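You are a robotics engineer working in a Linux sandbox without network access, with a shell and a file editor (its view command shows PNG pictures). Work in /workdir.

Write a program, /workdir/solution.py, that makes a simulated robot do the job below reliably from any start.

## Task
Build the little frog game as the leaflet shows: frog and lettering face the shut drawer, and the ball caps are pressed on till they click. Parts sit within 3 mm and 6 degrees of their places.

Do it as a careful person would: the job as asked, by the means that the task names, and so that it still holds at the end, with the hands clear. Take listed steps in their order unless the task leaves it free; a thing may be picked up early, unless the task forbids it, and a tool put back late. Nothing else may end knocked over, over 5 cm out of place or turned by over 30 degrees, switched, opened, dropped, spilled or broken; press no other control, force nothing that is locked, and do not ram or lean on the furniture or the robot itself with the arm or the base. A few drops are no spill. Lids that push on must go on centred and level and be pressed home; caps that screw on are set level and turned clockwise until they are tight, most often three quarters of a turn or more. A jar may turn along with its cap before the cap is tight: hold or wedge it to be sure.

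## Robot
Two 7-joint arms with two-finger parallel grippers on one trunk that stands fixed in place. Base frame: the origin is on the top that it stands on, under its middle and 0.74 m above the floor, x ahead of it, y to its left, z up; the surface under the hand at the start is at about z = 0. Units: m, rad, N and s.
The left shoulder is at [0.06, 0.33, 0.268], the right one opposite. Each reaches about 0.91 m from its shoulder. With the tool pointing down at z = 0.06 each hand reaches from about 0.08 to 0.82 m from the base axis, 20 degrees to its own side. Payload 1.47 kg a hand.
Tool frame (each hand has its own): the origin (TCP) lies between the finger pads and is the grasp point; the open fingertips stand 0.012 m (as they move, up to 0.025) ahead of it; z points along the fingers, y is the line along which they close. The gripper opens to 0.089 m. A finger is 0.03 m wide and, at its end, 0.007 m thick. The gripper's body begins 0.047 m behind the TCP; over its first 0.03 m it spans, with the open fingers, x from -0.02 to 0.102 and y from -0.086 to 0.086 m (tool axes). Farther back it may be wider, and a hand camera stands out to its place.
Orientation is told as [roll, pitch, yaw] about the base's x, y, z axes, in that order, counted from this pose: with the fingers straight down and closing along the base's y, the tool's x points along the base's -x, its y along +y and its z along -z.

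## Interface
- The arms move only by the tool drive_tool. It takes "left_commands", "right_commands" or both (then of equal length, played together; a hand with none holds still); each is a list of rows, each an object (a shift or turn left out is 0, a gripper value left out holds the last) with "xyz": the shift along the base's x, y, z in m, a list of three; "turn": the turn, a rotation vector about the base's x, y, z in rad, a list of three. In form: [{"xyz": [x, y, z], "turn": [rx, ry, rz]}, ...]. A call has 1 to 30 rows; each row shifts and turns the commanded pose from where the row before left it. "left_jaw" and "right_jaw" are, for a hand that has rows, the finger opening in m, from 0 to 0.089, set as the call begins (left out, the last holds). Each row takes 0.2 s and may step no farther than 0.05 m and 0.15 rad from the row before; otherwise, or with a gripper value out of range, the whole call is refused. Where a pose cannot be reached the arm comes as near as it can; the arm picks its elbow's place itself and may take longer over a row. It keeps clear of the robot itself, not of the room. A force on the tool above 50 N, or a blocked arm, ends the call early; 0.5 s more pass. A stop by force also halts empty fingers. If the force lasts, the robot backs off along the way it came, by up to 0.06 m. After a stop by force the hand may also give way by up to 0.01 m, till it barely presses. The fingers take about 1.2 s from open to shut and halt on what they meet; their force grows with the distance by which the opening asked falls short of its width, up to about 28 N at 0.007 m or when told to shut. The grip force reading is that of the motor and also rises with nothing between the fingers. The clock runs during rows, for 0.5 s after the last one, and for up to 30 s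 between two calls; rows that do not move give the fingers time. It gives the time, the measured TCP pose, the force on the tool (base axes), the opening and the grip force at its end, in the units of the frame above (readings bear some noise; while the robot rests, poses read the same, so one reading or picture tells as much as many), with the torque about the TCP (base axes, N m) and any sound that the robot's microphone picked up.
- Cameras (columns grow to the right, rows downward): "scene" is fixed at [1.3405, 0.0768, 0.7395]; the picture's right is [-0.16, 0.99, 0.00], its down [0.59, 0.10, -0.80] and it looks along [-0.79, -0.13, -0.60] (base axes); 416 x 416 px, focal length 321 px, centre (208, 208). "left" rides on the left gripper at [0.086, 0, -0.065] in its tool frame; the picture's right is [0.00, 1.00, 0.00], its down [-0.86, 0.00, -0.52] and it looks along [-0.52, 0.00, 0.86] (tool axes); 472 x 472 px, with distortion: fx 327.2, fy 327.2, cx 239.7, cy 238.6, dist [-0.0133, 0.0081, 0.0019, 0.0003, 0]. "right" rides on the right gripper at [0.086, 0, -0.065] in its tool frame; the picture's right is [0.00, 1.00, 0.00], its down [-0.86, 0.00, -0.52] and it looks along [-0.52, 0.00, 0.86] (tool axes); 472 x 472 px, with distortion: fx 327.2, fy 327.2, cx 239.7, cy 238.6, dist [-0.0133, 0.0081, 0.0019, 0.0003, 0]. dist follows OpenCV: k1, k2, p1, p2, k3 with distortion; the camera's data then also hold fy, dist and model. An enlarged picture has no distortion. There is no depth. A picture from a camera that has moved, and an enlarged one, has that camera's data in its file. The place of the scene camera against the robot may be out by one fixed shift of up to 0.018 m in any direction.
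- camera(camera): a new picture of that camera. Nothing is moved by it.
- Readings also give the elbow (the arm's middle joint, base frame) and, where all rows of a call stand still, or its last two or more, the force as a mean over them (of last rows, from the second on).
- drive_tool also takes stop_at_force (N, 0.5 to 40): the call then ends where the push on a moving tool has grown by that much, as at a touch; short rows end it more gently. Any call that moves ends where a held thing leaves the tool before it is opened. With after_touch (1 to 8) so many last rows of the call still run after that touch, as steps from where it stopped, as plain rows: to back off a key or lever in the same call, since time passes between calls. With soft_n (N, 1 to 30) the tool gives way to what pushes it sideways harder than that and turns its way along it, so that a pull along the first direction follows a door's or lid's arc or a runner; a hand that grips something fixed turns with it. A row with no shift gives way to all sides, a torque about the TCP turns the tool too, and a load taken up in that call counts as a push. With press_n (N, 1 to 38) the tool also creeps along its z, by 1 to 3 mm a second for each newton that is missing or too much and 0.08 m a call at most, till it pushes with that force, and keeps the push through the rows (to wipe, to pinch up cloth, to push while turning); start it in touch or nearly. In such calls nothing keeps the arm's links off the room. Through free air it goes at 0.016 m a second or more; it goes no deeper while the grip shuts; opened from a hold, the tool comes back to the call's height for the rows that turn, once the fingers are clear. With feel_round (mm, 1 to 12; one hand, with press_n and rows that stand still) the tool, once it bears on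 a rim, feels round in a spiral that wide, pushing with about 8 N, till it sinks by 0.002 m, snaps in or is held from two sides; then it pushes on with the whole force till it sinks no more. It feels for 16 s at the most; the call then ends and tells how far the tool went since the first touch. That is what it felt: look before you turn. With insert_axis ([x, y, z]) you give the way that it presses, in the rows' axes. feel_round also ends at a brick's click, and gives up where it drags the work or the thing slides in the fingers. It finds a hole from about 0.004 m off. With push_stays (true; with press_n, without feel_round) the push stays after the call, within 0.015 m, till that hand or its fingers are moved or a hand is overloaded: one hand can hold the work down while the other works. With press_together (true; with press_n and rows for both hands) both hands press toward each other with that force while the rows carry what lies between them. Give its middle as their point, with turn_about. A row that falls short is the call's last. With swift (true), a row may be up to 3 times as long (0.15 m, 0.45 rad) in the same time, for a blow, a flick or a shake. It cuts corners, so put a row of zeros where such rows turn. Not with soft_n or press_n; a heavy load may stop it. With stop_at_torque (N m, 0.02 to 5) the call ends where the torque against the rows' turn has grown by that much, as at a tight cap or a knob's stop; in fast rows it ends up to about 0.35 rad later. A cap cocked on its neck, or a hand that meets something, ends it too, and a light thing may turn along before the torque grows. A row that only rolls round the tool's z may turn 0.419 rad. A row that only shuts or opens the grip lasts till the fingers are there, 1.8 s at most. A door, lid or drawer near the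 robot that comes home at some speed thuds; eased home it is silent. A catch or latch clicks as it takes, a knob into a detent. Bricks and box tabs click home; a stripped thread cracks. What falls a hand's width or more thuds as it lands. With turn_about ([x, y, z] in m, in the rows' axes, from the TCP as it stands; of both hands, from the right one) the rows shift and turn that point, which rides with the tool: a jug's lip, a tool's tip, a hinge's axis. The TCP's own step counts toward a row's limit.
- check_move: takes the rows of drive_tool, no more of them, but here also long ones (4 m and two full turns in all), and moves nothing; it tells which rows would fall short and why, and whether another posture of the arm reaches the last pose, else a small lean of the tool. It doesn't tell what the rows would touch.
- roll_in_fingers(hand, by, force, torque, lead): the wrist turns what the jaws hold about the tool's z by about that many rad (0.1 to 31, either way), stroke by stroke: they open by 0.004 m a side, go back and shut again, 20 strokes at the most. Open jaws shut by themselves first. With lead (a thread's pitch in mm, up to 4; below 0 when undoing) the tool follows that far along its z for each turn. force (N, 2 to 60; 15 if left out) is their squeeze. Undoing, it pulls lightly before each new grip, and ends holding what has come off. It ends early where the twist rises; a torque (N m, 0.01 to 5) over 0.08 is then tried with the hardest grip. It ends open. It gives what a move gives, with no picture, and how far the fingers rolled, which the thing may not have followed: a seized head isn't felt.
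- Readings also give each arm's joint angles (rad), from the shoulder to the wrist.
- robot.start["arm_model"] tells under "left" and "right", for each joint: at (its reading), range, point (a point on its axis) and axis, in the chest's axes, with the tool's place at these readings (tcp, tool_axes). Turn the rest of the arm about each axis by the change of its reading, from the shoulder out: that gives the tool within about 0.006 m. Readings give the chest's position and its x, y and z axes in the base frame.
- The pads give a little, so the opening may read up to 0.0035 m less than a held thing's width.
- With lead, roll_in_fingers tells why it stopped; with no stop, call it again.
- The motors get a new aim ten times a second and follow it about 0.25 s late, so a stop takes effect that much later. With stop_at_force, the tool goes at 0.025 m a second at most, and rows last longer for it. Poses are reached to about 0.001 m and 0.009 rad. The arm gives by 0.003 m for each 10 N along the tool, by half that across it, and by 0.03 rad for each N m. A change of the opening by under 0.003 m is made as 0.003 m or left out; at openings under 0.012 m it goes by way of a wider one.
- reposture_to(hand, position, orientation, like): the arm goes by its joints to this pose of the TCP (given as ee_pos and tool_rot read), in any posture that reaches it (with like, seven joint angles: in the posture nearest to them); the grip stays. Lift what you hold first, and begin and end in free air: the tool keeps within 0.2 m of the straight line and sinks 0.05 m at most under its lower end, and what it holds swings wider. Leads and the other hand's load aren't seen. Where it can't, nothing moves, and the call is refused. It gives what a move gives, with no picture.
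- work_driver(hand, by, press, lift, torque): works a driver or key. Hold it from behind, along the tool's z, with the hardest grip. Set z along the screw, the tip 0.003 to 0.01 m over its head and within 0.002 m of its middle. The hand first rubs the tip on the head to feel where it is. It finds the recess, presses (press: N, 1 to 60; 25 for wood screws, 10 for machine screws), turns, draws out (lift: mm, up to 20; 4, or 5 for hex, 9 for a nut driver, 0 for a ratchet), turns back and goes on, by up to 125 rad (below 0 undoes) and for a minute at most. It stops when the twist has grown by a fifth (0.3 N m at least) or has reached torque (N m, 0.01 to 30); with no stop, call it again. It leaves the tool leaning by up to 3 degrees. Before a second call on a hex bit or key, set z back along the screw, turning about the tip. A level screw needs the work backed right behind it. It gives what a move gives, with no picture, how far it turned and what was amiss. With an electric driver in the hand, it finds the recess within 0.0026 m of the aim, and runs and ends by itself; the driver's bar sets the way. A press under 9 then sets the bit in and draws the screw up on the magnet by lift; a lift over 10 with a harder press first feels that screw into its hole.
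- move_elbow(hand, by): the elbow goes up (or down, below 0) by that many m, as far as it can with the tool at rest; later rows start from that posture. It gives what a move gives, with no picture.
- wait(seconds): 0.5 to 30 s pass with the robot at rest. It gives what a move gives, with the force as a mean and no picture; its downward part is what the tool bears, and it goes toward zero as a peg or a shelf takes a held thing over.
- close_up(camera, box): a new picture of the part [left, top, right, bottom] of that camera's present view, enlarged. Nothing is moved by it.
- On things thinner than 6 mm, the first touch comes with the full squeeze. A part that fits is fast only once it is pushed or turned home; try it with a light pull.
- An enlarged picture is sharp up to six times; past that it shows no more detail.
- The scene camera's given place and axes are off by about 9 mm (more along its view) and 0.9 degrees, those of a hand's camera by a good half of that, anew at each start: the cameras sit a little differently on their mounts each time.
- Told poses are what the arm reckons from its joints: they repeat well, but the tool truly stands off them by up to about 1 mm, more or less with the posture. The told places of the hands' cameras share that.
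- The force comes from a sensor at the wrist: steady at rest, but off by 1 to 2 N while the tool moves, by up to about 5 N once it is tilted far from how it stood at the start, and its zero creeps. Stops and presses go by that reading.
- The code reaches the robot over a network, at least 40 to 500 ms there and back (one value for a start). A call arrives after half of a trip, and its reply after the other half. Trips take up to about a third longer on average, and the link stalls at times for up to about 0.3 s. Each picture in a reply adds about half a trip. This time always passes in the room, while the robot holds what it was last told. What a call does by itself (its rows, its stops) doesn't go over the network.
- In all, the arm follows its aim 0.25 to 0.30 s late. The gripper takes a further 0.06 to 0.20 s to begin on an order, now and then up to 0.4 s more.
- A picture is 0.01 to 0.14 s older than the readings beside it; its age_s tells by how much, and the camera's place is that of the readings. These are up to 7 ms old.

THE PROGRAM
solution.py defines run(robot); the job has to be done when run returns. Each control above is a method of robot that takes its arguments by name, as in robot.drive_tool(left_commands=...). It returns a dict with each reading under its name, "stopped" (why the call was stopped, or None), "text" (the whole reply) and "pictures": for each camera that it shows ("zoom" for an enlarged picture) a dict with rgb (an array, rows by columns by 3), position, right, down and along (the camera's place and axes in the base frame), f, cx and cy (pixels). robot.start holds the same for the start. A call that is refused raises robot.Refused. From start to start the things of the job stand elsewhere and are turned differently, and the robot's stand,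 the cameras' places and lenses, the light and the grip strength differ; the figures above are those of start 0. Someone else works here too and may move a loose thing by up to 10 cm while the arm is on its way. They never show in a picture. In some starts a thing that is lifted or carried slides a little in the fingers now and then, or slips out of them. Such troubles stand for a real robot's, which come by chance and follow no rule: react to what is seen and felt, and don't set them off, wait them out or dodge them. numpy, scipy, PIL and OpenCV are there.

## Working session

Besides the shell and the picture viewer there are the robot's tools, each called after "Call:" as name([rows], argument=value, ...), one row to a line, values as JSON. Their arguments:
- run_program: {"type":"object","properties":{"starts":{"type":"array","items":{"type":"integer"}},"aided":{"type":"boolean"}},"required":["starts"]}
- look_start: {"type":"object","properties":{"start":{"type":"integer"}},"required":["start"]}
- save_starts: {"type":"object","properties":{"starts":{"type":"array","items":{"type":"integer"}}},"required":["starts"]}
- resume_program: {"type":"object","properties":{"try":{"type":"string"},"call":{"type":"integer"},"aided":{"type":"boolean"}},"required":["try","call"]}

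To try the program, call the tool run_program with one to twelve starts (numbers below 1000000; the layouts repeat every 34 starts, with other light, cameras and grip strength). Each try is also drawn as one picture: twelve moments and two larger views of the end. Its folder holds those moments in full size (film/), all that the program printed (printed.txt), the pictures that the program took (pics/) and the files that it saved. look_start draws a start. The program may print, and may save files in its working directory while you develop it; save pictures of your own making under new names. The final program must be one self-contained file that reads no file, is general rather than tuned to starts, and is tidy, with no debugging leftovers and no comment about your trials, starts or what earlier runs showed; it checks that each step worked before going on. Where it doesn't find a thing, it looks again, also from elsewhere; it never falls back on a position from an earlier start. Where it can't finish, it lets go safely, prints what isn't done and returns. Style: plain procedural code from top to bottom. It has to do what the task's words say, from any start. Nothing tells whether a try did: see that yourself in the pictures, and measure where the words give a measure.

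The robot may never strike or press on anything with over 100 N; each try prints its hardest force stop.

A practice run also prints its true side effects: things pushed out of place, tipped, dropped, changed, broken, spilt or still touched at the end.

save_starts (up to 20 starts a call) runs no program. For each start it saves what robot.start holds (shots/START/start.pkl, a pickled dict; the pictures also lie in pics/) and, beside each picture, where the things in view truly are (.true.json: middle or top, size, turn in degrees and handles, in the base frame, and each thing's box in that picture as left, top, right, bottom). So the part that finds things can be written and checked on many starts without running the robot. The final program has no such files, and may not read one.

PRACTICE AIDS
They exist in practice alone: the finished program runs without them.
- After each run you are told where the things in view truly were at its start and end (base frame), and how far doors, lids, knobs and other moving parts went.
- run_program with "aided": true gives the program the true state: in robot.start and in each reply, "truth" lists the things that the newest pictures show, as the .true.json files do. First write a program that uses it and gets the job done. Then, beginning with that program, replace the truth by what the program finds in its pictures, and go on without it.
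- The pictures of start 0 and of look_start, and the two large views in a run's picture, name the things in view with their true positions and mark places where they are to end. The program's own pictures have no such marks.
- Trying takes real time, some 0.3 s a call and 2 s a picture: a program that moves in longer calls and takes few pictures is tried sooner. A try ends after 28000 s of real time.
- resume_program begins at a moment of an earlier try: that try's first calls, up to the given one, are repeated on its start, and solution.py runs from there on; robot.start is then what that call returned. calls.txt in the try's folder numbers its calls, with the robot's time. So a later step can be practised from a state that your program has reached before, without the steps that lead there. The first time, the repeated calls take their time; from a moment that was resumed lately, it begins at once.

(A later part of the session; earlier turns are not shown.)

```bash
cd /workdir; cat src/70_grasps.py src/75_lane.py
```

```text
# ---------------------------------------------------------------- choosing grasps

# Where the fingers may pinch: the point, the closing axis, the width there, how far the tips go past the point, and a cost.
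PINCHES = {
    'case': [((s * 109, 99, 148), axis, 22, (14,), 0) for s in SIDES for axis in (X_AXIS, Y_AXIS)],
    'drawer': ([((s * 34, y, 22), X_AXIS, 5, (11,), abs(y - 60) / 300) for s in SIDES for y in (30, 55, 85, 115, 145)]
               + [((s * 95.5, 80, 22), X_AXIS, 5, (14,), 1.5) for s in SIDES] + [((0, 192.5, 22), Y_AXIS, 5, (14,), 2)]),
    'knob': [((0, -27, 19), X_AXIS, 22, (8,), 0)],
    'frog': ([((0, y, 6), X_AXIS, 46, (4, 2, 0), abs(y) / 30) for y in (0, -17, 17)]
             + [((0, 10, 21), X_AXIS, 45, (12, 8, 4), 0.8), ((0, -3, 22), Y_AXIS, 63, (12, 6), 1.5)]
             + [((x, 0, 5), Y_AXIS, 58, (8, 4, 1), 1 + abs(x) / 30) for x in (0, -12, 12)]),
    'bridge': [((0, 0, 41), Y_AXIS, 12, (10, 6), 0), ((0, 0, 10), X_AXIS, 58, (4, 2, 0), 0.5), ((0, 0, 16), X_AXIS, 58, (3, 1, -1), 0.7)],
    'post': [((0, 0, 26), X_AXIS, 12, (10, 6, 3, 0), 0), ((0, 0, 26), Y_AXIS, 18, (10, 6, 3, 0), 0.2), ((0, 0, 15), Z_AXIS, 50, (4,), 2)],
    'wheel': [((0, 0, 0), axis, 28.7, (13, 9, 5, 0), 0) for axis in (Y_AXIS, Z_AXIS)] + [((0, 0, 0), X_AXIS, 62, (8, 5), 0.5)],
    'back': [((0, 0, 108), Y_AXIS, 6, (16, 10), 0)],
    'side': [((20, 0, 56), Y_AXIS, 6, (16, 10), 0)],
    'cap': [((0, 0, 18), axis, 25, (11, 8, 5), 0) for axis in (X_AXIS, Y_AXIS)] + [((0, 0, 17.5), Z_AXIS, 35, (10, 7), 0.5)]}
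STAND_OFF = 70.0  # how far from a part the hand stops for its last look


def grasps(pinches):
    """All the ways to lay the fingers on a part, in the part's frame.

    A grasp has the tool's pose as the fingers shut and the span between them then, and the hold and width once the part is lifted.
    """
    found = []
    for point, axis, width, bites, cost in pinches:
        across = unit(np.cross(axis, np.eye(3)[np.argmin(abs(axis))]))
        start = frame(np.c_[across, axis, np.cross(across, axis)], point)
        for flip, pitch, (rank, bite), aside in itertools.product((0, PI), range(0, 360, 15), enumerate(bites), (0, -6, 6, -11, 11)):
            tool = start @ spin(pitch * DEG * Y_AXIS) @ spin(flip * Z_AXIS) @ shift(aside, 0, bite - finger_tip(width))
            found.append(dict(cost=cost + 0.15 * rank + (aside / 18) ** 2, tool=tool, span=width, hold=inv(tool), width=width))
    return found


@functools.lru_cache
def edge_grasps(kind):
    """Grasps of a board's faces all round its edge.

    Where the board lies too low for the hand, that comes at a slant, with one finger under the edge.
    """
    corners = PIECES[kind][0]['corners'][::2] * [1, 0, 1]
    ring = corners[spatial.ConvexHull(corners[:, ::2]).vertices]
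    ring = np.vstack([ring, ring[0]])
    marks = np.r_[0, np.cumsum(norm(np.diff(ring, axis=0), axis=1))]
    rim = lambda mark: np.array([np.interp(mark % marks[-1], marks, column) for column in ring.T])
    dense, found = skin(PIECES[kind][:1], 1.5), []
    for mark in np.arange(0, marks[-1], 22):
        along = unit(rim(mark + 10) - rim(mark - 10))
        edge = frame(np.c_[along, Y_AXIS, np.cross(along, Y_AXIS)], rim(mark))
        near = dense[norm(dense - rim(mark), axis=1) < 70]
        for slant, pitch, flip, bite in itertools.product((0, -18, 18, -32, 32, -44, 44), (0, -25, 25, -50, 50), (0, PI), (24, 16, 11)):
            pads = spin(pitch * DEG * Y_AXIS) @ spin(flip * Z_AXIS) @ shift(z=bite)
            tips = edge @ spin(slant * DEG * X_AXIS) @ pads
            x, y, z = carry(inv(tips), near).T
            between = y[(abs(x) < 16) & (z < 0)]
            if np.ptp(between) < 30 and abs(slant * pitch) < 1200:
                tool = tips @ shift(0, (between.min() + between.max()) / 2, -finger_tip(np.ptp(between)))
                found.append(dict(cost=(slant / 40) ** 2 + (pitch / 70) ** 2 + 16 / bite, tool=tool, span=np.ptp(between),
                                  hold=inv(edge @ pads @ shift(z=-finger_tip(6))), width=6, swings=slant != 0))
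    return found


def rough_grasps(body):
    """Grasps across a part as it lies, from every side. They do for moving it, but it may turn as the fingers shut."""
    middle, pinches = extent(body)[0], []
    for yaw in range(0, 180, 15):
        across = inv(flat(*middle[:2], yaw * DEG, middle[2])) @ body['pose']
        spans = corners_of(dict(body, pose=across))[:, 0]
        point = carry(inv(across), ((spans.min() + spans.max()) / 2, 0, 0))
        pinches += [(point, across[0, :3], np.ptp(spans), (9, 5, 2), np.ptp(spans) / 40)] * int(np.ptp(spans) < 75)
    return [dict(grasp, rough=True) for grasp in grasps(pinches)]


def touches(body):
    """Ways to bring the shut finger tips, flat or with an edge, just over the top of a part; they are planned like grasps."""
    points = carry(body['pose'], SKINS[body['kind']])
    top, found = np.r_[points[points[:, 2] > points[:, 2].max() - 2.5, :2].mean(0), points[:, 2].max() + 4], []
    for yaw, pitch, roll, aside in itertools.product(range(0, 360, 15), (0, -20, 20, -35, 35), (0, -20, 20), (0, -11, 11)):
        turn = flat(0, 0, yaw * DEG) @ DOWN @ spin(pitch * DEG * Y_AXIS) @ spin(roll * DEG * X_AXIS)
        lowest_edge = -np.sign(turn[2, :2].round(3)) * (14, 6)
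        if not (pitch and aside):
            tool = inv(body['pose']) @ shift(*top) @ turn @ shift(aside - lowest_edge[0], -lowest_edge[1], -finger_tip(0))
            found.append(dict(cost=abs(aside) / 30 + (abs(pitch) + abs(roll)) / 40, tool=tool, span=0, hold=inv(tool), width=0))
    return found


def arm_paths(paths):
    """For each list of tool poses: the poses, the joints' places, and the least room to the arm's limits."""
    paths = np.array(paths)
    joints, room, chains = (each.reshape(*paths.shape[:2], *each.shape[1:]) for each in postures(paths.reshape(-1, 4, 4)))
    return zip(paths, chains, np.where(np.ptp(joints[..., 6], axis=1) < 1.5, room.min(1), -1))


def free_room(points, path, chains, boxes, least, enough):
    """The gap that hand and arm keep from the points along a path, counted up to what is enough."""
    gap = enough
    for pose, chain in zip(path, chains):
        if gap > least:
            gap = gap_at(points, pose, chain, boxes, gap + 1e-3)
    return gap


def around(points, pose):
    """The points that a hand at this pose, or the arm, could come near."""
    return points[(norm(points[:, :2] - pose[:2, 3], axis=1) < 300) | (points[:, 2] > 100)]


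def pickable(name, pose, points, options=None):
    """The grasps with which the hand can come to a part that lies so and lift it, the cheapest first.

    A grasp that was used again and again costs more, so that another one gets its turn.
    """
    kind, points = WORLD[name]['kind'], around(points, pose)
    options = [grasp for grasp in (grasps(PINCHES[kind]) if options is None else options)
               if pose[2, :3] @ grasp['tool'][:3, 2] < -np.cos((88 if kind in BOARDS else 62) * DEG)
               and lowest(pose @ grasp['tool'], *hand_boxes(grasp['span'])) > 1.2]
    paths = [[pose @ grasp['tool'] @ shift(z=-back) for back in (0, STAND_OFF / 2, STAND_OFF)] + [shift(z=25) @ pose @ grasp['tool']]
             for grasp in options]
    used = [tool for part, tool in ARM['used'] if part == name]
    found = []
    for grasp, (path, chains, room) in zip(options, arm_paths(paths) if paths else []):
        tool, span = grasp['tool'], grasp['span']
        if room > 0 and all(box_gap(SKINS[kind], tool @ shift(z=-back), *hand_boxes(span + play), 2) > 1.5 for back, play in ((0, 4), (20, 8))):
            for play in (14, 8):
                gap = free_room(points, path, chains, hand_boxes(span, play), 2, 10)
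                if gap > 2 and ('swings' not in grasp or lowest(path[0], *hand_boxes(span, play)) > 2):
                    cost = np.arccos(min(1, -path[0][2, 2])) ** 2 + (10 - gap) / 16 + (14 - play) / 20 + max(0, 0.2 - room) * 2
                    cost += 0.5 * max(0, sum(norm(turn_between(tool, old)) < 0.4 and norm(tool[:3, 3] - old[:3, 3]) < 20 for old in used) - 2)
                    found.append(dict(grasp, cost=grasp['cost'] + cost, jaw=span + play))
                    break
    return sorted(found, key=lambda grasp: grasp['cost'])


def best_pair(choices, ways, points):
    """The cheapest grasp and way for which hand and arm have room. A way is (cost, the part's poses in turn).

    The hand likes to point down, and to have its camera on the upper side.
    """
    if not choices or not ways:
        return None
    rises = np.einsum('gij,wj->giw', [grasp['hold'][:3, :3] for grasp in choices], [poses[-1][2, :3] for _, poses in ways])
    costs = np.add.outer([grasp['cost'] for grasp in choices], [cost for cost, _ in ways])
    costs += np.arccos(np.clip(-rises[:, 2], -1, 1)) ** 2 + 0.7 * np.maximum(0, -rises[:, 0])
    order = [(i, j) for i, j in zip(*np.unravel_index(np.argsort(costs, axis=None), costs.shape)) if rises[i, 2, j] < 0.05]
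    best = None
    for first in range(0, min(len(order), 3000), 60):
        batch = [(costs[i, j], choices[i], ways[j][1]) for i, j in order[first:first + 60]]
        paths = [[pose @ inv(grasp['hold']) for pose in poses[::-1]] for _, grasp, poses in batch]
        paths = [path + [path[0] @ shift(z=-25), path[0] @ shift(z=-55)] for path in paths]
        for (cost, grasp, poses), (path, chains, room) in zip(batch, arm_paths(paths)):
            if best and cost > best['cost'] - 0.1:
                return best
            if room > 0 and lowest(path[0], *hand_boxes(grasp['width'])) > 1.2:
                gap = free_room(points, path, chains, hand_boxes(grasp['width'], 6), 1.3, 8)
                cost += (8 - gap) / 10 + max(0, 0.2 - room) * 2
                if gap > 1.3 and (not best or cost < best['cost']):
                    best = dict(grasp, cost=cost, way=poses)
    return best


ROLLS = {'back': (90, -90, 180), 'side': (90, 202.7)}  # a board can also stand in its rack on these other edges, till it is taken anew


def on_edge(kind, roll):
    """The pose of a board that is turned in its plane by that many degrees and stands on the origin."""
    turn = spin(roll * DEG * Y_AXIS)
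    corners = corners_of(body_of(kind, turn))
    foot = corners[corners[:, 2] < corners[:, 2].min() + 18, 0]
    return shift(-(foot.min() + foot.max()) / 2, 0, -corners[:, 2].min()) @ turn


def seats(name, base='case'):
    """The poses, in the frame of the case or of its rack, in which a part counts as put in."""
    kind, side = WORLD[name]['kind'], 1 if name.endswith('2') else -1
    if base != 'case':
        stands = [np.eye(4)] + [on_edge(kind, roll) for roll in ROLLS.get(kind, ())]
        return [WORLD[name]['slot'] @ spin(yaw * Z_AXIS) @ stand for stand in stands for yaw in (0, PI)]
    return {'drawer': [shift(0, -110, FLOOR)],
            'frog': [shift(0, 2, DECK)],
            'bridge': [flat(side * 68, 2, yaw, DECK) for yaw in (0, PI)],
            'post': [flat(side * 26, -64, yaw, DECK) for yaw in (0, PI)],
            'wheel': [flat(0, -64, yaw, DECK + 29.4) @ spin(roll * DEG * X_AXIS) for yaw in (0, PI) for roll in range(0, 360, 10)],
            'back': [shift(0, 99, DECK)],
            'side': [flat(side * 109, 0, PI / 2, DECK)],
            'cap': [flat(side * 110, 100, yaw * DEG, TALL_TOP) for yaw in range(0, 360, 15)]}[kind]


# How far over its seat a part first meets the case, and how far over it the hand may let go.
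ENTRY = {'frog': 9, 'bridge': 10, 'post': 10, 'wheel': 13, 'back': TALL_TOP - DECK, 'side': TALL_TOP - DECK, 'cap': 9}
LET_GO = {'drawer': (1.1,), 'frog': (0, 2, 4), 'bridge': (0, 2.5, 5), 'post': (0, 4), 'cap': (1,)}
HOVER = 12.0


def ways_in(name, base='case'):
    """The ways of a part into the case, or back into its rack. The drawer is carried in for a part of its length."""
    kind, pose = WORLD[name]['kind'], WORLD[base]['pose']
    if kind == 'drawer':
        return [((out / 110) ** 3, [pose @ seats(name)[0] @ shift(0, -y, LET_GO[kind][0]) for y in np.linspace(195 + HOVER, out, 4)])
                for out in range(55, 140, 15)]
    entry = ENTRY[kind] if base == 'case' else 18
    facing_out = lambda seat: (1 - seat[:2, 0] @ unit(seat[:2, 3])) / 4 if kind == 'cap' else 0
    on_end = lambda seat: 1.5 * (1 - seat[2, 2]) if kind in BOARDS else 0
    return [(facing_out(seat) + on_end(seat) + rank / 2, [pose @ shift(z=height) @ seat for height in np.linspace(entry + HOVER, drop, 3)])
            for seat in seats(name, base) for rank, drop in enumerate(LET_GO.get(kind, (0,)))]


def way_down(pose):
    return [(0, [shift(z=height) @ pose for height in (30, 15, 0)])]


def ways_out(name):
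    """Short level ways along which a part can slide on what it lies on; the more room at the end, the cheaper."""
    body, ground, ways = WORLD[name], ground_for(name), []
    own, middle = carry(body['pose'], SKINS[body['kind']]), extent(body)[0]
    points = above(obstacles(name), own[:, 2].min() + 5)
    tree = spatial.cKDTree(points)
    for yaw, length in itertools.product(np.arange(0, 360, 15) * DEG, (15, 25, 40)):
        moves = np.outer(np.linspace(0, length, 5), (np.cos(yaw), np.sin(yaw), 0))
        gaps = [tree.query(own + move)[0].min() for move in moves]
        heights, colours = footing(middle + moves, ground)
        if min(gaps) > min(gaps[0], 4) - 1 and heights.max() < heights[0] + 3:
            room = (norm((points - middle - moves[-1])[:, :2], axis=1) - (points[:, 2] - middle[2]) / 8).min()
            cost = 2 * ('hole' in colours[1:]) + (np.ptp(heights) > 3) + norm((middle + moves[-1])[:2] - WORKPLACE) / 150 - min(room, 70) / 10
            ways.append((cost, [shift(*move) @ body['pose'] for move in moves[::2]]))
    return ways


def grasp_for(name, ways, pose=None, options=None):
    """The best grasp of a part, where it lies or at the given pose, for one of the ways."""
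    points = obstacles(name)
    return best_pair(pickable(name, WORLD[name]['pose'] if pose is None else pose, points, options), ways, points)


def free_spots(name, kept_free):
    """Places between the known things, and so on the table, where a part has room; the handiest first."""
    points = obstacles(name)
    grid = level_grid((*WORKPLACE, 0), 520, 20).reshape(-1, 3)[:, :2]
    grid = grid[(spatial.Delaunay(points[points[:, 2] < 10][::5, :2]).find_simplex(grid) >= 0) & (grid[:, 0] > 170)]
    gaps = spatial.cKDTree(points[:, :2]).query(grid)[0] - extent(WORLD[name])[1]
    spare = spatial.cKDTree(kept_free[:, :2]).query(grid)[0] - extent(WORLD[name])[1]
    costs = ((norm(grid - ARM['shoulder'][:2], axis=1) - 470) / 200) ** 2 + np.maximum(0, 1 - gaps / 90) * 2
    chosen = []
    for k in np.argsort(costs):
        if min(gaps[k], spare[k]) > 20 and len(chosen) < 8 and all(norm(grid[k] - spot) > 50 for spot in chosen):
            chosen.append(grid[k])
    return chosen


# A frog that can't be set down upright is let go leaning, so that it settles on its plate, or else laid on its side or face.
FROG_UPS = [(0, 0, 1), (0, -0.25, 1), (0, 0.25, 1), (0, -0.55, 1), (0, 0.55, 1), (0.35, 0, 1), (-0.35, 0, 1), (1, 0, -0.1), (-1, 0, -0.1), (0, 1, 0.15)]


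def place_aside(name, choices, kept_free):
    """A pose on the table to which one of the grasps takes a part, and from which it can then go in if there is such a one."""
    body, points, found = WORLD[name], obstacles(name), []
    ups = {'wheel': [Y_AXIS, Z_AXIS, -Y_AXIS, -Z_AXIS], 'frog': FROG_UPS}.get(body['kind']) or UPS.get(body['kind'], [Z_AXIS])
    for up, spot, yaw in itertools.product(ups, free_spots(name, kept_free), np.arange(0, 360, 45) * DEG):
        pose = flat(*spot, yaw) @ resting(body['kind'], up)
        if len(found) < 24 and best_pair(choices, way_down(pose), points):
            if grasp_for(name, ways_in(name), pose):
                return pose
            found.append(pose)
    return found[0] if found else None


# ---------------------------------------------------------------- making room for the drawer

def patch(xs, ys):
    """Points all over a level rectangle."""
    spans = [np.linspace(*ends, int(np.ptp(ends) / 22) + 2) for ends in (xs, ys)]
    return np.array(list(itertools.product(*spans, [0])))


FOOTPRINT = patch((-120, 120), (-110, 110))
LANE = np.vstack([patch((-108, 108), (-326, -110)), patch((-11, 11), (-350, -326))])  # what the drawer sweeps on its way in


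def gaps_to(names, area, offsets, yaws):
    """The gap between the named things and an area of the case, for each turn and each shift of the case."""
    cell, middle = 4.0, WORLD['case']['pose'][:2, 3]
    free = np.ones((320, 320), bool)
    for name in names:
        for piece in WORLD[name]['pieces']:
            ring = cv2.convexHull(np.round((carry(WORLD[name]['pose'], piece['corners'])[:, :2] - middle) / cell + 160).astype(np.int32))
            cv2.fillConvexPoly(free.view(np.uint8), ring, 0)
    distance = ndimage.distance_transform_edt(free).T * cell if not free.all() else np.full(free.shape, 999.0)
    cells = [np.round((offsets[..., None, :] + carry(flat(0, 0, yaw), area)[:, :2]) / cell + 160).astype(int) for yaw in yaws]
    return np.array([distance[each[..., 0], each[..., 1]].min(-1) for each in cells])


def cheapest_walks(weights):
    """Walks over a grid of turns and shifts from its middle: the cost of each cell, and the cell before it."""
    numbers = np.arange(weights.size).reshape(weights.shape)
    starts, ends, costs = [], [], []
    for step in set(itertools.product((-1, 0, 1), repeat=3)) - {(0, 0, 0)}:
        here, there = (tuple(slice(max(0, -s * k), size - max(0, s * k)) for k, size in zip(step, weights.shape)) for s in (1, -1))
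        starts.append(numbers[here].ravel())
        ends.append(numbers[there].ravel())
        costs.append(weights[there].ravel() * norm(np.multiply(step, (1.3, 1, 1))))
    graph = sparse.csr_matrix((np.concatenate(costs), (np.concatenate(starts), np.concatenate(ends))))
    return sparse.csgraph.dijkstra(graph, indices=weights.size // 2, return_predecessors=True)


def loose_parts():
    return [name for name in PARTS[1:] if not WORLD[name].get('base') and not WORLD[name].get('lost')]


def lying_in(area, margin):
    """The loose parts that lie within the margin of any of these points."""
    tree = spatial.cKDTree(area[:, :2])
    return [name for name in loose_parts() if tree.query(corners_of(WORLD[name])[:, :2])[0].min() < margin]


def plan_lane():
    """Finds a pose of the case, its present one if that will do, at which the drawer can go in.

    Gives the case's poses on the way there, and the small parts that have to make room.
    """
    case, small = WORLD['case']['pose'], loose_parts()
    fixed = [name for name in WORLD if name not in PARTS + ['case']]
    offsets, yaws = level_grid((0, 0, 0), 180, 10)[..., :2], yaw_of(case) + np.arange(-36, 37) * 5 * DEG
    poses = lambda numbers: [flat(*case[:2, 3] + offsets[i, j], yaws[k]) for k, i, j in zip(*np.unravel_index(numbers, swept.shape))]
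    swept, lane = gaps_to(fixed + ['drawer'], FOOTPRINT, offsets, yaws), gaps_to(fixed, LANE, offsets, yaws)
    start = swept.size // 2
    weights = 1 + 3 * np.maximum(0, 3 - swept / 10) ** 2 + 1000 * (swept < min(16, swept.flat[start]))
    weights += 3 * (gaps_to(small, FOOTPRINT, offsets, yaws) < 20)
    costs, before = cheapest_walks(weights)
    costs = costs.reshape(swept.shape) + sum(15 * (gaps_to([name], LANE, offsets, yaws) < 12) for name in small)
    costs += np.maximum(0, 35 - lane) + np.maximum(0, 40 - swept) / 2
    for point, least, most in (((0, -240, 0), 280, 680), ((-110, 100, 0), 240, 690), ((110, 100, 0), 240, 690)):
        places = case[:2, 3] + offsets + np.array([carry(flat(0, 0, yaw), point)[:2] for yaw in yaws])[:, None, None]
        radius = norm(places - ARM['shoulder'][:2], axis=-1)
        costs += np.maximum(0, np.maximum(least + 30 - radius, radius - most + 30)) ** 2 / 40
    staying = costs.flat[start] - 60 if lane.flat[start] >= 8 else np.inf
    costs[lane < 20] = np.inf
    costs.flat[start] = staying
    choices, refused = pickable('drawer', WORLD['drawer']['pose'], obstacles('drawer')), []
    for goal in np.argsort(costs, axis=None)[:20000]:
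        cell = np.array(np.unravel_index(goal, costs.shape))
        if costs.flat[goal] > 1000 or len(refused) > 40:
            break
        if any(abs(cell - other).max() < 3 for other in refused):
            continue
        numbers = [goal]
        while numbers[0] != start:
            numbers.insert(0, before[numbers[0]])
        path = poses(numbers)
        in_way = lying_in(swept_area(path), 16 if goal == start else 26)
        move_base('case', path[-1])
        grasp = best_pair(choices, ways_in('drawer'), obstacles('drawer', *in_way))
        move_base('case', case)
        if grasp and (goal == start or grasp['cost'] < 4):
            return path, in_way
        refused.append(cell)
    raise Failed('there is no room to slide the drawer in')


def swept_area(path):
    """Points all over where the case goes on its path, and the drawer after it."""
    return np.vstack([carry(pose, FOOTPRINT) for pose in path[1:]] + [carry(path[-1], LANE)])


def strokes_along(path, post):
    """Poses of the case along a path, shuffled to and fro in line with the post by which it is held.

    A grip on a post can't twist the heavy case while it stands, but it can while it slides.
    """
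    opposite, along, poses = -post * [1, 1, 0], unit(post * [1, 1, 0]), []
    for first, second in zip(path, path[1:]):
        turn = turn_between(first, second)[2]
        count = int(max(abs(turn) / (1.25 * DEG), norm(np.cross(carry(inv(first) @ second, opposite) - opposite, along)) / 2.5) + 0.99)
        for share in np.linspace(0, 1, max(count, 1) + 1)[1:]:
            pose = flat(*first[:2, 3] + share * (second - first)[:2, 3], yaw_of(first) + share * turn)
            poses.append(pose @ shift(*along * (6 if len(poses) % 2 else -6)))
    return poses + [path[-1]]


def walking_grasp(path):
    """The square grasp on a tall post that follows the most of the path, with that part of the path."""
    points, best = obstacles('case'), None
    for grasp in pickable('case', WORLD['case']['pose'], points):
        if grasp['hold'][2, 2] < -0.99 and min(abs(carry(grasp['hold'], pinch[0])[0]) for pinch in PINCHES['case']) < 1:
            tools = [pose @ inv(grasp['hold']) for pose in path]
            joints, room, chains = postures(tools)
            good = (room > 0.08) & (abs(np.diff(joints[:, 6], prepend=joints[0, 6])) < 1)
            good &= [gap_at(points, tool, chain, hand_boxes(grasp['jaw']), 20) > 15 for tool, chain in zip(tools, chains)]
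            count = np.argmin(np.r_[good, False])
            if count > 1 and (not best or (count, room[:count].min()) > best['worth']):
                best = dict(grasp, worth=(count, room[:count].min()), path=path[:count])
    return best
```

```bash
cd /workdir; cat src/80_handling.py
```

```text
# ---------------------------------------------------------------- picking up and putting down

# How freely a fit may move each of these, from hardly to far: (reach, leeway).
BASE_TRIALS = [(3, (1.5, 1.5, 0.4, 0.002, 0.002, 0.008)), (8, (5, 5, 0.5, 0.002, 0.002, 0.03)), (25, on_table(25))]
HOLD_TRIALS = [(3, (0.5, 0.3, 0.4, 0.004, 0.01, 0.004)), (8, (4, 0.5, 4, 0.01, 0.15, 0.01)), (20, (10, 0.5, 10, 0.02, 0.4, 0.02))]
SEAT_TRIALS = [(4, (1, 1, 0.2, 0.004, 0.004, 0.015)), (8, (4, 4, 4, 0.1, 0.1, 0.1))]


def base_fit(name, views, trials, least=30):
    """The case or a rack as the views show it, or None if they don't show that many points of its outline."""
    pose = flat(*WORLD[name]['pose'][:2, 3], yaw_of(WORLD[name]['pose']))
    if name == 'case':
        body = best_fit(body_of(name, pose), views, others_than(name), trials)
    else:
        body = best_fit(filled(name, pose), views, others_than(name, *contents(name)), trials)
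    trace('refit', name, views[0]['camera'], body['score'], sum(m['total'] for m in body['matches']), six(inv(pose) @ body['pose']))
    return body if body['score'] > 0.5 and sum(len(match['points']) for match in body['matches']) > least else None


def refit(name, views, trials=BASE_TRIALS[:2]):
    """Corrects the pose of the case or a rack, and so of all that is in it; tells whether it is seen there."""
    body = base_fit(name, views, trials)
    if body:
        move_base(name, body['pose'])
    return bool(body)


def confirm(name):
    """Looks at a thing from where the hand is and corrects its pose. Gives the name of what isn't seen there, if any."""
    body = WORLD[name]
    if name == 'case':
        return None if refit(name, [look()]) else name
    if body.get('base') or body['kind'] in BOARDS:
        views, base = [look()], body['base']
        base_seen = not base or refit(base, views)
        found = best_fit(body, views, others_than(name), SEAT_TRIALS[:1])
        trace('confirm', name, found['score'], six(inv(body['pose']) @ found['pose']))
        if found['score'] < (0.4 if base_seen else 0.65):
            return base if base == 'case' and not base_seen else name
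        body.update(pose=found['pose'], seat=base and inv(WORLD[base]['pose']) @ found['pose'])
        return None
    middle, radius = extent(body)
    ends = turned([centred(body)], (0, 180) if body['kind'] == 'cap' else (0,))  # from afar, a cap's two ends look alike
    starts = turned(ends, (0, -12, 12, -24, 24, -36, 36))
    found = locate(body['kind'], [look('right', middle, radius + 25)], others_than(name), middle, 20, starts)
    trace('confirm', name, found['merit'], found['score'], six(inv(body['pose']) @ found['pose']))
    if found['merit'] < 0.6:
        return name
    body['pose'] = found['pose']
    return None


def apart(first, second):
    """How far the same thing at two poses lies from itself, at the most."""
    return norm(corners_of(first) - corners_of(second), axis=1).max()


def approach(name, choose):
    """Brings the open hand round a thing, with the grasp that choose gives for where it lies."""
    for _ in range(6):
        grasp = choose()
        if not grasp:
            return None
        trace('grasp', name, grasp['cost'], six(grasp['tool']), grasp['jaw'], grasp.get('swings'))
        ARM['used'].append((name, grasp['tool']))
        planned = dict(WORLD[name])
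        travel(planned['pose'] @ grasp['tool'] @ shift(z=-STAND_OFF), grasp['jaw'])
        lost = confirm(name)
        if lost:
            find_again(lost)
        elif apart(planned, WORLD[name]) < 8:
            goal = WORLD[name]['pose'] @ grasp['tool']
            if not drive([goal @ shift(z=15 - STAND_OFF), goal], stop_at_force=5) and at(goal):
                return grasp
            drive([goal @ shift(z=-STAND_OFF)])
    raise Failed(f'the hand could not get at the {name}')


def flat_in_pads(hold, grasp):
    """The nearest hold that the pads allow: they leave a part free only to slide and turn in their plane."""
    slide = hold @ inv(grasp['hold'])
    return shift(slide[0, 3], 0, slide[2, 3]) @ spin(np.arctan2(slide[0, 2], slide[0, 0]) * Y_AXIS) @ grasp['hold']


def take(name, choose):
    """Grips a thing; gives the grasp, or None if there is none."""
    for _ in range(4):
        grasp = approach(name, choose)
        if not grasp:
            return None
        set_jaw(0)
        if grasp.get('rough') and ARM['width'] > 8:
            grasp.update(span=ARM['width'], width=ARM['width'])
        if grasp['width'] - 3.5 < ARM['width'] < grasp['span'] + 3.5:
            off = inv(ARM['tool']) @ WORLD[name]['pose'] @ grasp['tool']
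            ARM.update(held=name, hold=flat_in_pads(off @ grasp['hold'], grasp), grasp=grasp, heard='')
            WORLD[name]['base'] = None
            return grasp
        let_go(grasp['jaw'], STAND_OFF)
    raise Failed(f'the {name} could not be gripped')


def let_go(width, back=55):
    if ARM['held']:
        move_base(ARM['held'], held_body()['pose'])
        ARM['held'] = None
    set_jaw(width)
    drive([ARM['tool'] @ shift(z=-back)], pace=15, stop_at_force=15)


def check_grip():
    if abs(ARM['width'] - ARM['grasp']['width']) > 0.5 * ARM['grasp']['width'] or 'left the tool' in (ARM['reading']['stopped'] or ''):
        raise Failed(f"the {ARM['held']} slipped from the fingers")


def lift():
    """Lifts the held part off; a board that was pinched at a slant swings into line as it rises."""
    top = corners_of(WORLD[ARM['held']])[:, 2].max()
    drive([raised(ARM['tool'], top + 10) if ARM['grasp'].get('swings') else shift(z=25) @ ARM['tool']], stop_at_force=15)
    check_grip()


def measure_hold(views, trials=HOLD_TRIALS, enough=0.55):
    """Finds the held part, which may have slid or turned between the pads; short of a good enough fit, it searches widely."""
    ARM['hold'] = flat_in_pads(ARM['hold'], ARM['grasp'])
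    part, others, tool = held_body(), others_than(), ARM['tool']
    views = [dict(view, screens=view['screens'][:-1]) for view in views]
    best = best_fit(part, views, others, trials, tool, 0.15)
    trace('hold', len(views), best['score'], six(inv(tool) @ best['pose'] @ inv(part['pose']) @ tool))
    if best['score'] < enough:
        pads = tool @ shift(z=finger_tip(ARM['width']) - 12)
        slides = [pads @ shift(x, 0, z) @ spin(turn * Y_AXIS) @ inv(pads)
                  for x, z in ((0, 0), (-9, 0), (9, 0), (0, 9)) for turn in np.linspace(-0.6, 0.6, 9)]
        slid = max((fit(dict(part, pose=slide @ part['pose']), views, others, *HOLD_TRIALS[1], tool, 0.15) for slide in slides),
                   key=lambda found: found['score'])
        trace('hold wide', slid['score'], six(inv(tool) @ slid['pose'] @ inv(part['pose']) @ tool))
        best = slid if slid['score'] > best['score'] + 0.15 else best
    if best['score'] < 0.35:
        raise Failed(f"the {ARM['held']} isn't seen in the hand")
    ARM['hold'] = inv(tool) @ best['pose']


def inspect_hold():
    """Shows the held part to the scene camera, which then sees any slide that the hand's camera can't.

    A cap is shown between the fingers, since they hide it from the side; all else is shown broadside.
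    """
    turns = (30, -30, 0, 150, -150) if WORLD[ARM['held']]['kind'] == 'cap' else (90, -90, 60, -60, 120, -120)
    place = WORLD['case']['pose'][:3, 3]
    sight = told_eye(ARM['start']['pictures']['scene'])[:3, 3] - place
    poses = [raised(upright(*place, np.arctan2(sight[1], sight[0]) + turn * DEG), 130) for turn in turns]
    points, boxes = obstacles(), moving_boxes()
    for pose in [shift(z=rise) @ pose for rise in (0, 40, 80, 120) for pose in poses]:
        _, room, chain = (each[0] for each in postures([pose]))
        if room > 0.05 and gap_at(points, pose, chain, boxes, 30) > 25:
            travel(pose)
            break
    middle, radius = extent(held_body())
    measure_hold([look(), look('scene', middle, radius + 40)], enough=0.85)


def views_at(base):
    """Views of the held part at the case or rack that it is to go in, lined up with that; none if the case has gone."""
    own = look()
    middle, radius = extent(held_body())
    seen = ARM['held'] != 'drawer' and refit(base, [own])
    if seen:
        scene = look('scene', middle - [0, 0, 25], radius + 60)
        found = base_fit(base, [scene], [(4, (2, 2, 0.01, 1e-4, 1e-4, 1e-4))], 8)
    else:
        scene = look('scene', extent(WORLD[base])[0], 1.7 * extent(WORLD[base])[1])
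        found = base_fit(base, [scene], BASE_TRIALS)
        if not found and base == 'case':
            return []
        if found and base == 'case' and apart(body_of(base, found['pose']), WORLD[base]) > 2:
            move_base(base, found['pose'])
    if found:
        scene['centre'] = scene['centre'] + project(scene, carry(found['pose'] @ inv(WORLD[base]['pose']), middle)) - project(scene, middle)
    return [own, scene]


def follow(way, beyond, force):
    """Moves the held part slowly along a straight way and a little beyond, till it meets something."""
    ahead = unit(way[-1][:3, 3] - way[0][:3, 3])
    drive([pose @ inv(ARM['hold']) for pose in (shift(*ahead * 5) @ way[0], shift(*ahead * beyond) @ way[-1])], 2.5, stop_at_force=force)
    check_grip()
    trace('follow', six(inv(way[-1]) @ held_body()['pose']))


def shortfall(way):
    """How far the held part stands before the end of a way."""
    return (way[-1] - held_body()['pose'])[:3, 3] @ unit(way[-1][:3, 3] - way[0][:3, 3])


def present_grasp():
    return dict(ARM['grasp'], hold=ARM['hold'])


def hover(name, base, inspected):
    """Brings the held part to the start of its way in, as measured there. Gives that way.

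    The cameras may see the part badly there, so a seeming slide is checked in the open.
    """
    for _ in range(6):
        pair = best_pair([present_grasp()], ways_in(name, base), obstacles())
        if not pair:
            raise Failed(f'the {name} has no way in as it is held')
        planned = WORLD[base]['pose']
        travel(pair['way'][0] @ inv(ARM['hold']))
        views = views_at(base)
        if not views:
            find_again(base)
            continue
        before = held_body()
        measure_hold(views, *((HOLD_TRIALS[:1], 0.35) if inspected else ()))
        way = [WORLD[base]['pose'] @ inv(planned) @ pose for pose in pair['way']]
        if not inspected and name != 'drawer' and apart(before, held_body()) > 4:
            inspect_hold()
            inspected = True
        elif apart(held_body(), dict(before, pose=way[0])) < 9:
            return way
    raise Failed(f'the {name} could not be lined up')


def press_cap(way, may_feel):
    """Presses the held cap on to its pin, for which it may first feel round; tells whether it clicked."""
    down = [0, 0, -1]
    if may_feel and 3 < shortfall(way) < 12 and 'snap' not in ARM['heard']:
        stay(2, press_n=18, feel_round=5, insert_axis=down)
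    for force in (12, 20, 28, 38):
        if 'snap' not in ARM['heard'] and abs(shortfall(way)) < 3.5 and norm((way[-1] - held_body()['pose'])[:2, 3]) < 7:
            stay(8, press_n=force, insert_axis=down)
            check_grip()
    trace('pressed', shortfall(way), ARM['heard'])
    return 'snap' in ARM['heard']


NUDGES = [(0, 0), (0, 0), (-1.5, 0), (1.5, 0), (0, -1.5), (0, 1.5), (0, 0), (-1.8, -1.8), (1.8, 1.8), (-1.8, 1.8), (1.8, -1.8)]


def put_in(name, base='case'):
    """Lowers or slides the held part in and lets go; where it catches, it is measured and lined up anew."""
    kind = WORLD[name]['kind']
    for attempt, (x, y) in enumerate(NUDGES[1:] if kind == 'drawer' else NUDGES):
        inspected = attempt in (1, 6) and kind != 'drawer'
        if inspected:
            inspect_hold()
        way = hover(name, base, inspected)
        nudge = shift(*WORLD[base]['pose'][:3, :3] @ ((y, 0, x) if kind == 'drawer' else (x, y, 0)))
        follow([nudge @ pose for pose in way], *((0, 4) if kind == 'drawer' else (3, 5)))
        seat = inv(WORLD[base]['pose']) @ way[-1]
        drop = min(abs(seat[2, 3] - place[2, 3]) for place in seats(name, base))
        seat = shift(0, -shortfall(way) * (kind == 'drawer'), -drop) @ seat
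        if kind == 'drawer':
            went_in = seat[1, 3] > -245
        elif kind == 'cap':
            went_in = press_cap(way, attempt > 0)
        else:
            went_in = shortfall(way) < (9 if base == 'board rack' else min(3, 6.5 - drop))
        if went_in:
            let_go(ARM['grasp']['width'] + 8)
            WORLD[name].update(base=base, seat=seat, pose=WORLD[base]['pose'] @ seat, pressed=True)
            return
        stay(1)
        drive([way[0] @ inv(ARM['hold'])], pace=15, stop_at_force=20)
        check_grip()
    raise Failed(f'the {name} would not go in')


def set_down(pose):
    """Lays the held part on the table."""
    name, way = ARM['held'], way_down(pose)[0][1]
    travel(way[0] @ inv(ARM['hold']))
    with contextlib.suppress(Failed):
        measure_hold([look()])
    follow(way, 3, 3)
    let_go(ARM['grasp']['jaw'])
    if name == 'frog' and pose[2, 2] < 0.99:
        find_again(name)


def rack_pair(name, choices):
    """The best of the grasps for putting a part back into its rack, if it has one.

    A board that stands there already is stood more upright, or else turned round.
    """
    body, points = WORLD[name], obstacles(name)
    ways = ways_in(name, body['rack']) if 'rack' in body else []
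    rises = [poses[0][2, 2] - body['pose'][2, 2] if body['base'] else 1 for _, poses in ways]
    better = [way for way, rise in zip(ways, rises) if rise > 0.5]
    about = [way for way, rise in zip(ways, rises) if abs(rise) < 0.2 and way[1][0][:3, 1] @ body['pose'][:3, 1] < 0]
    return best_pair(choices, better, points) or best_pair(choices, about if body['kind'] in BOARDS else [], points)


def drag(name):
    """Draws a part that the fingers can't get round toward more room, with their tips on its top."""
    def choose():
        points = obstacles(name)
        choices = pickable(name, WORLD[name]['pose'], points, touches(WORLD[name]))
        return best_pair([dict(touch, jaw=0) for touch in choices], ways_out(name), points)

    touch = approach(name, choose)
    if not touch:
        raise Failed(f'there is no way to move the {name}')
    move, push = touch['way'][-1] @ inv(touch['way'][0]), dict(press_n=max(1, 5 + ARM['force'][2]), insert_axis=[0, 0, -1])
    trace('drag', move[:3, 3])
    stay(6, **push)
    drive([move @ ARM['tool']], 2.5, stop_at_force=12, **push)
    let_go(0)
    WORLD[name]['pose'] = move @ WORLD[name]['pose']
    find_again(name)


def move_aside(name, kept_free):
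    """Puts a part back into its rack, or else lays it down at a handy place."""
    def choose():
        body, points = WORLD[name], obstacles(name)
        choices = pickable(name, body['pose'], points, edge_grasps(body['kind']) if body['kind'] in BOARDS else None)
        pair = rack_pair(name, choices)
        if pair or body['kind'] in BOARDS:
            return pair and dict(pair, racked=True)
        pose = place_aside(name, choices, kept_free)
        if pose is not None:
            return best_pair(choices, way_down(pose), points)
        return next(iter(pickable(name, body['pose'], points, rough_grasps(body))), None)

    grasp = take(name, choose)
    if not grasp:
        return drag(name)
    lift()
    if grasp.get('swings'):
        inspect_hold()
    if grasp.get('racked'):
        put_in(name, WORLD[name]['rack'])
    elif grasp.get('rough'):
        lay_anywhere(kept_free)
        find_again(name)
    else:
        set_down(grasp['way'][-1])


def lay_anywhere(kept_free=None):
    """Lowers what the hand holds on to a free place of the table, whichever way up it is, and lets go."""
    name = ARM['held']
    spot = free_spots(name, corners_of(WORLD['case']) if kept_free is None else kept_free)[0]
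    tool = upright(*spot, 0, azimuth(spot) + PI)
    travel(shift(z=35 - lowest(tool, *moving_boxes())) @ tool)
    drive([shift(z=finger_tip(ARM['width']) + 2) @ tool], 2.5, stop_at_force=3)
    let_go(min(89, ARM['width'] + 14))
    WORLD[name]['lost'] = True


def free_hand():
    """After a mishap: puts away what the hand still holds, or looks for what has fallen out of it."""
    name = ARM['held']
    set_jaw(0)
    if name == 'case':
        let_go(ARM['grasp']['jaw'])
    elif ARM['width'] < 2.5:
        WORLD[name].update(pose=held_body()['pose'], lost=True, pressed='snap' in ARM['heard'])
        ARM['held'] = None
        find_again(name)
    elif ARM['grasp'].get('stubborn') and WORLD[name]['kind'] not in BOARDS:
        lay_anywhere()
    else:
        ARM['grasp']['stubborn'] = True
        inspect_hold()
        if rack_pair(name, [present_grasp()]):
            return put_in(name, WORLD[name]['rack'])
        pose = None if WORLD[name]['kind'] in BOARDS else place_aside(name, [present_grasp()], corners_of(WORLD['case']))
        if pose is None:
            raise Failed(f'there is no place for the {name}')
        set_down(pose)
```

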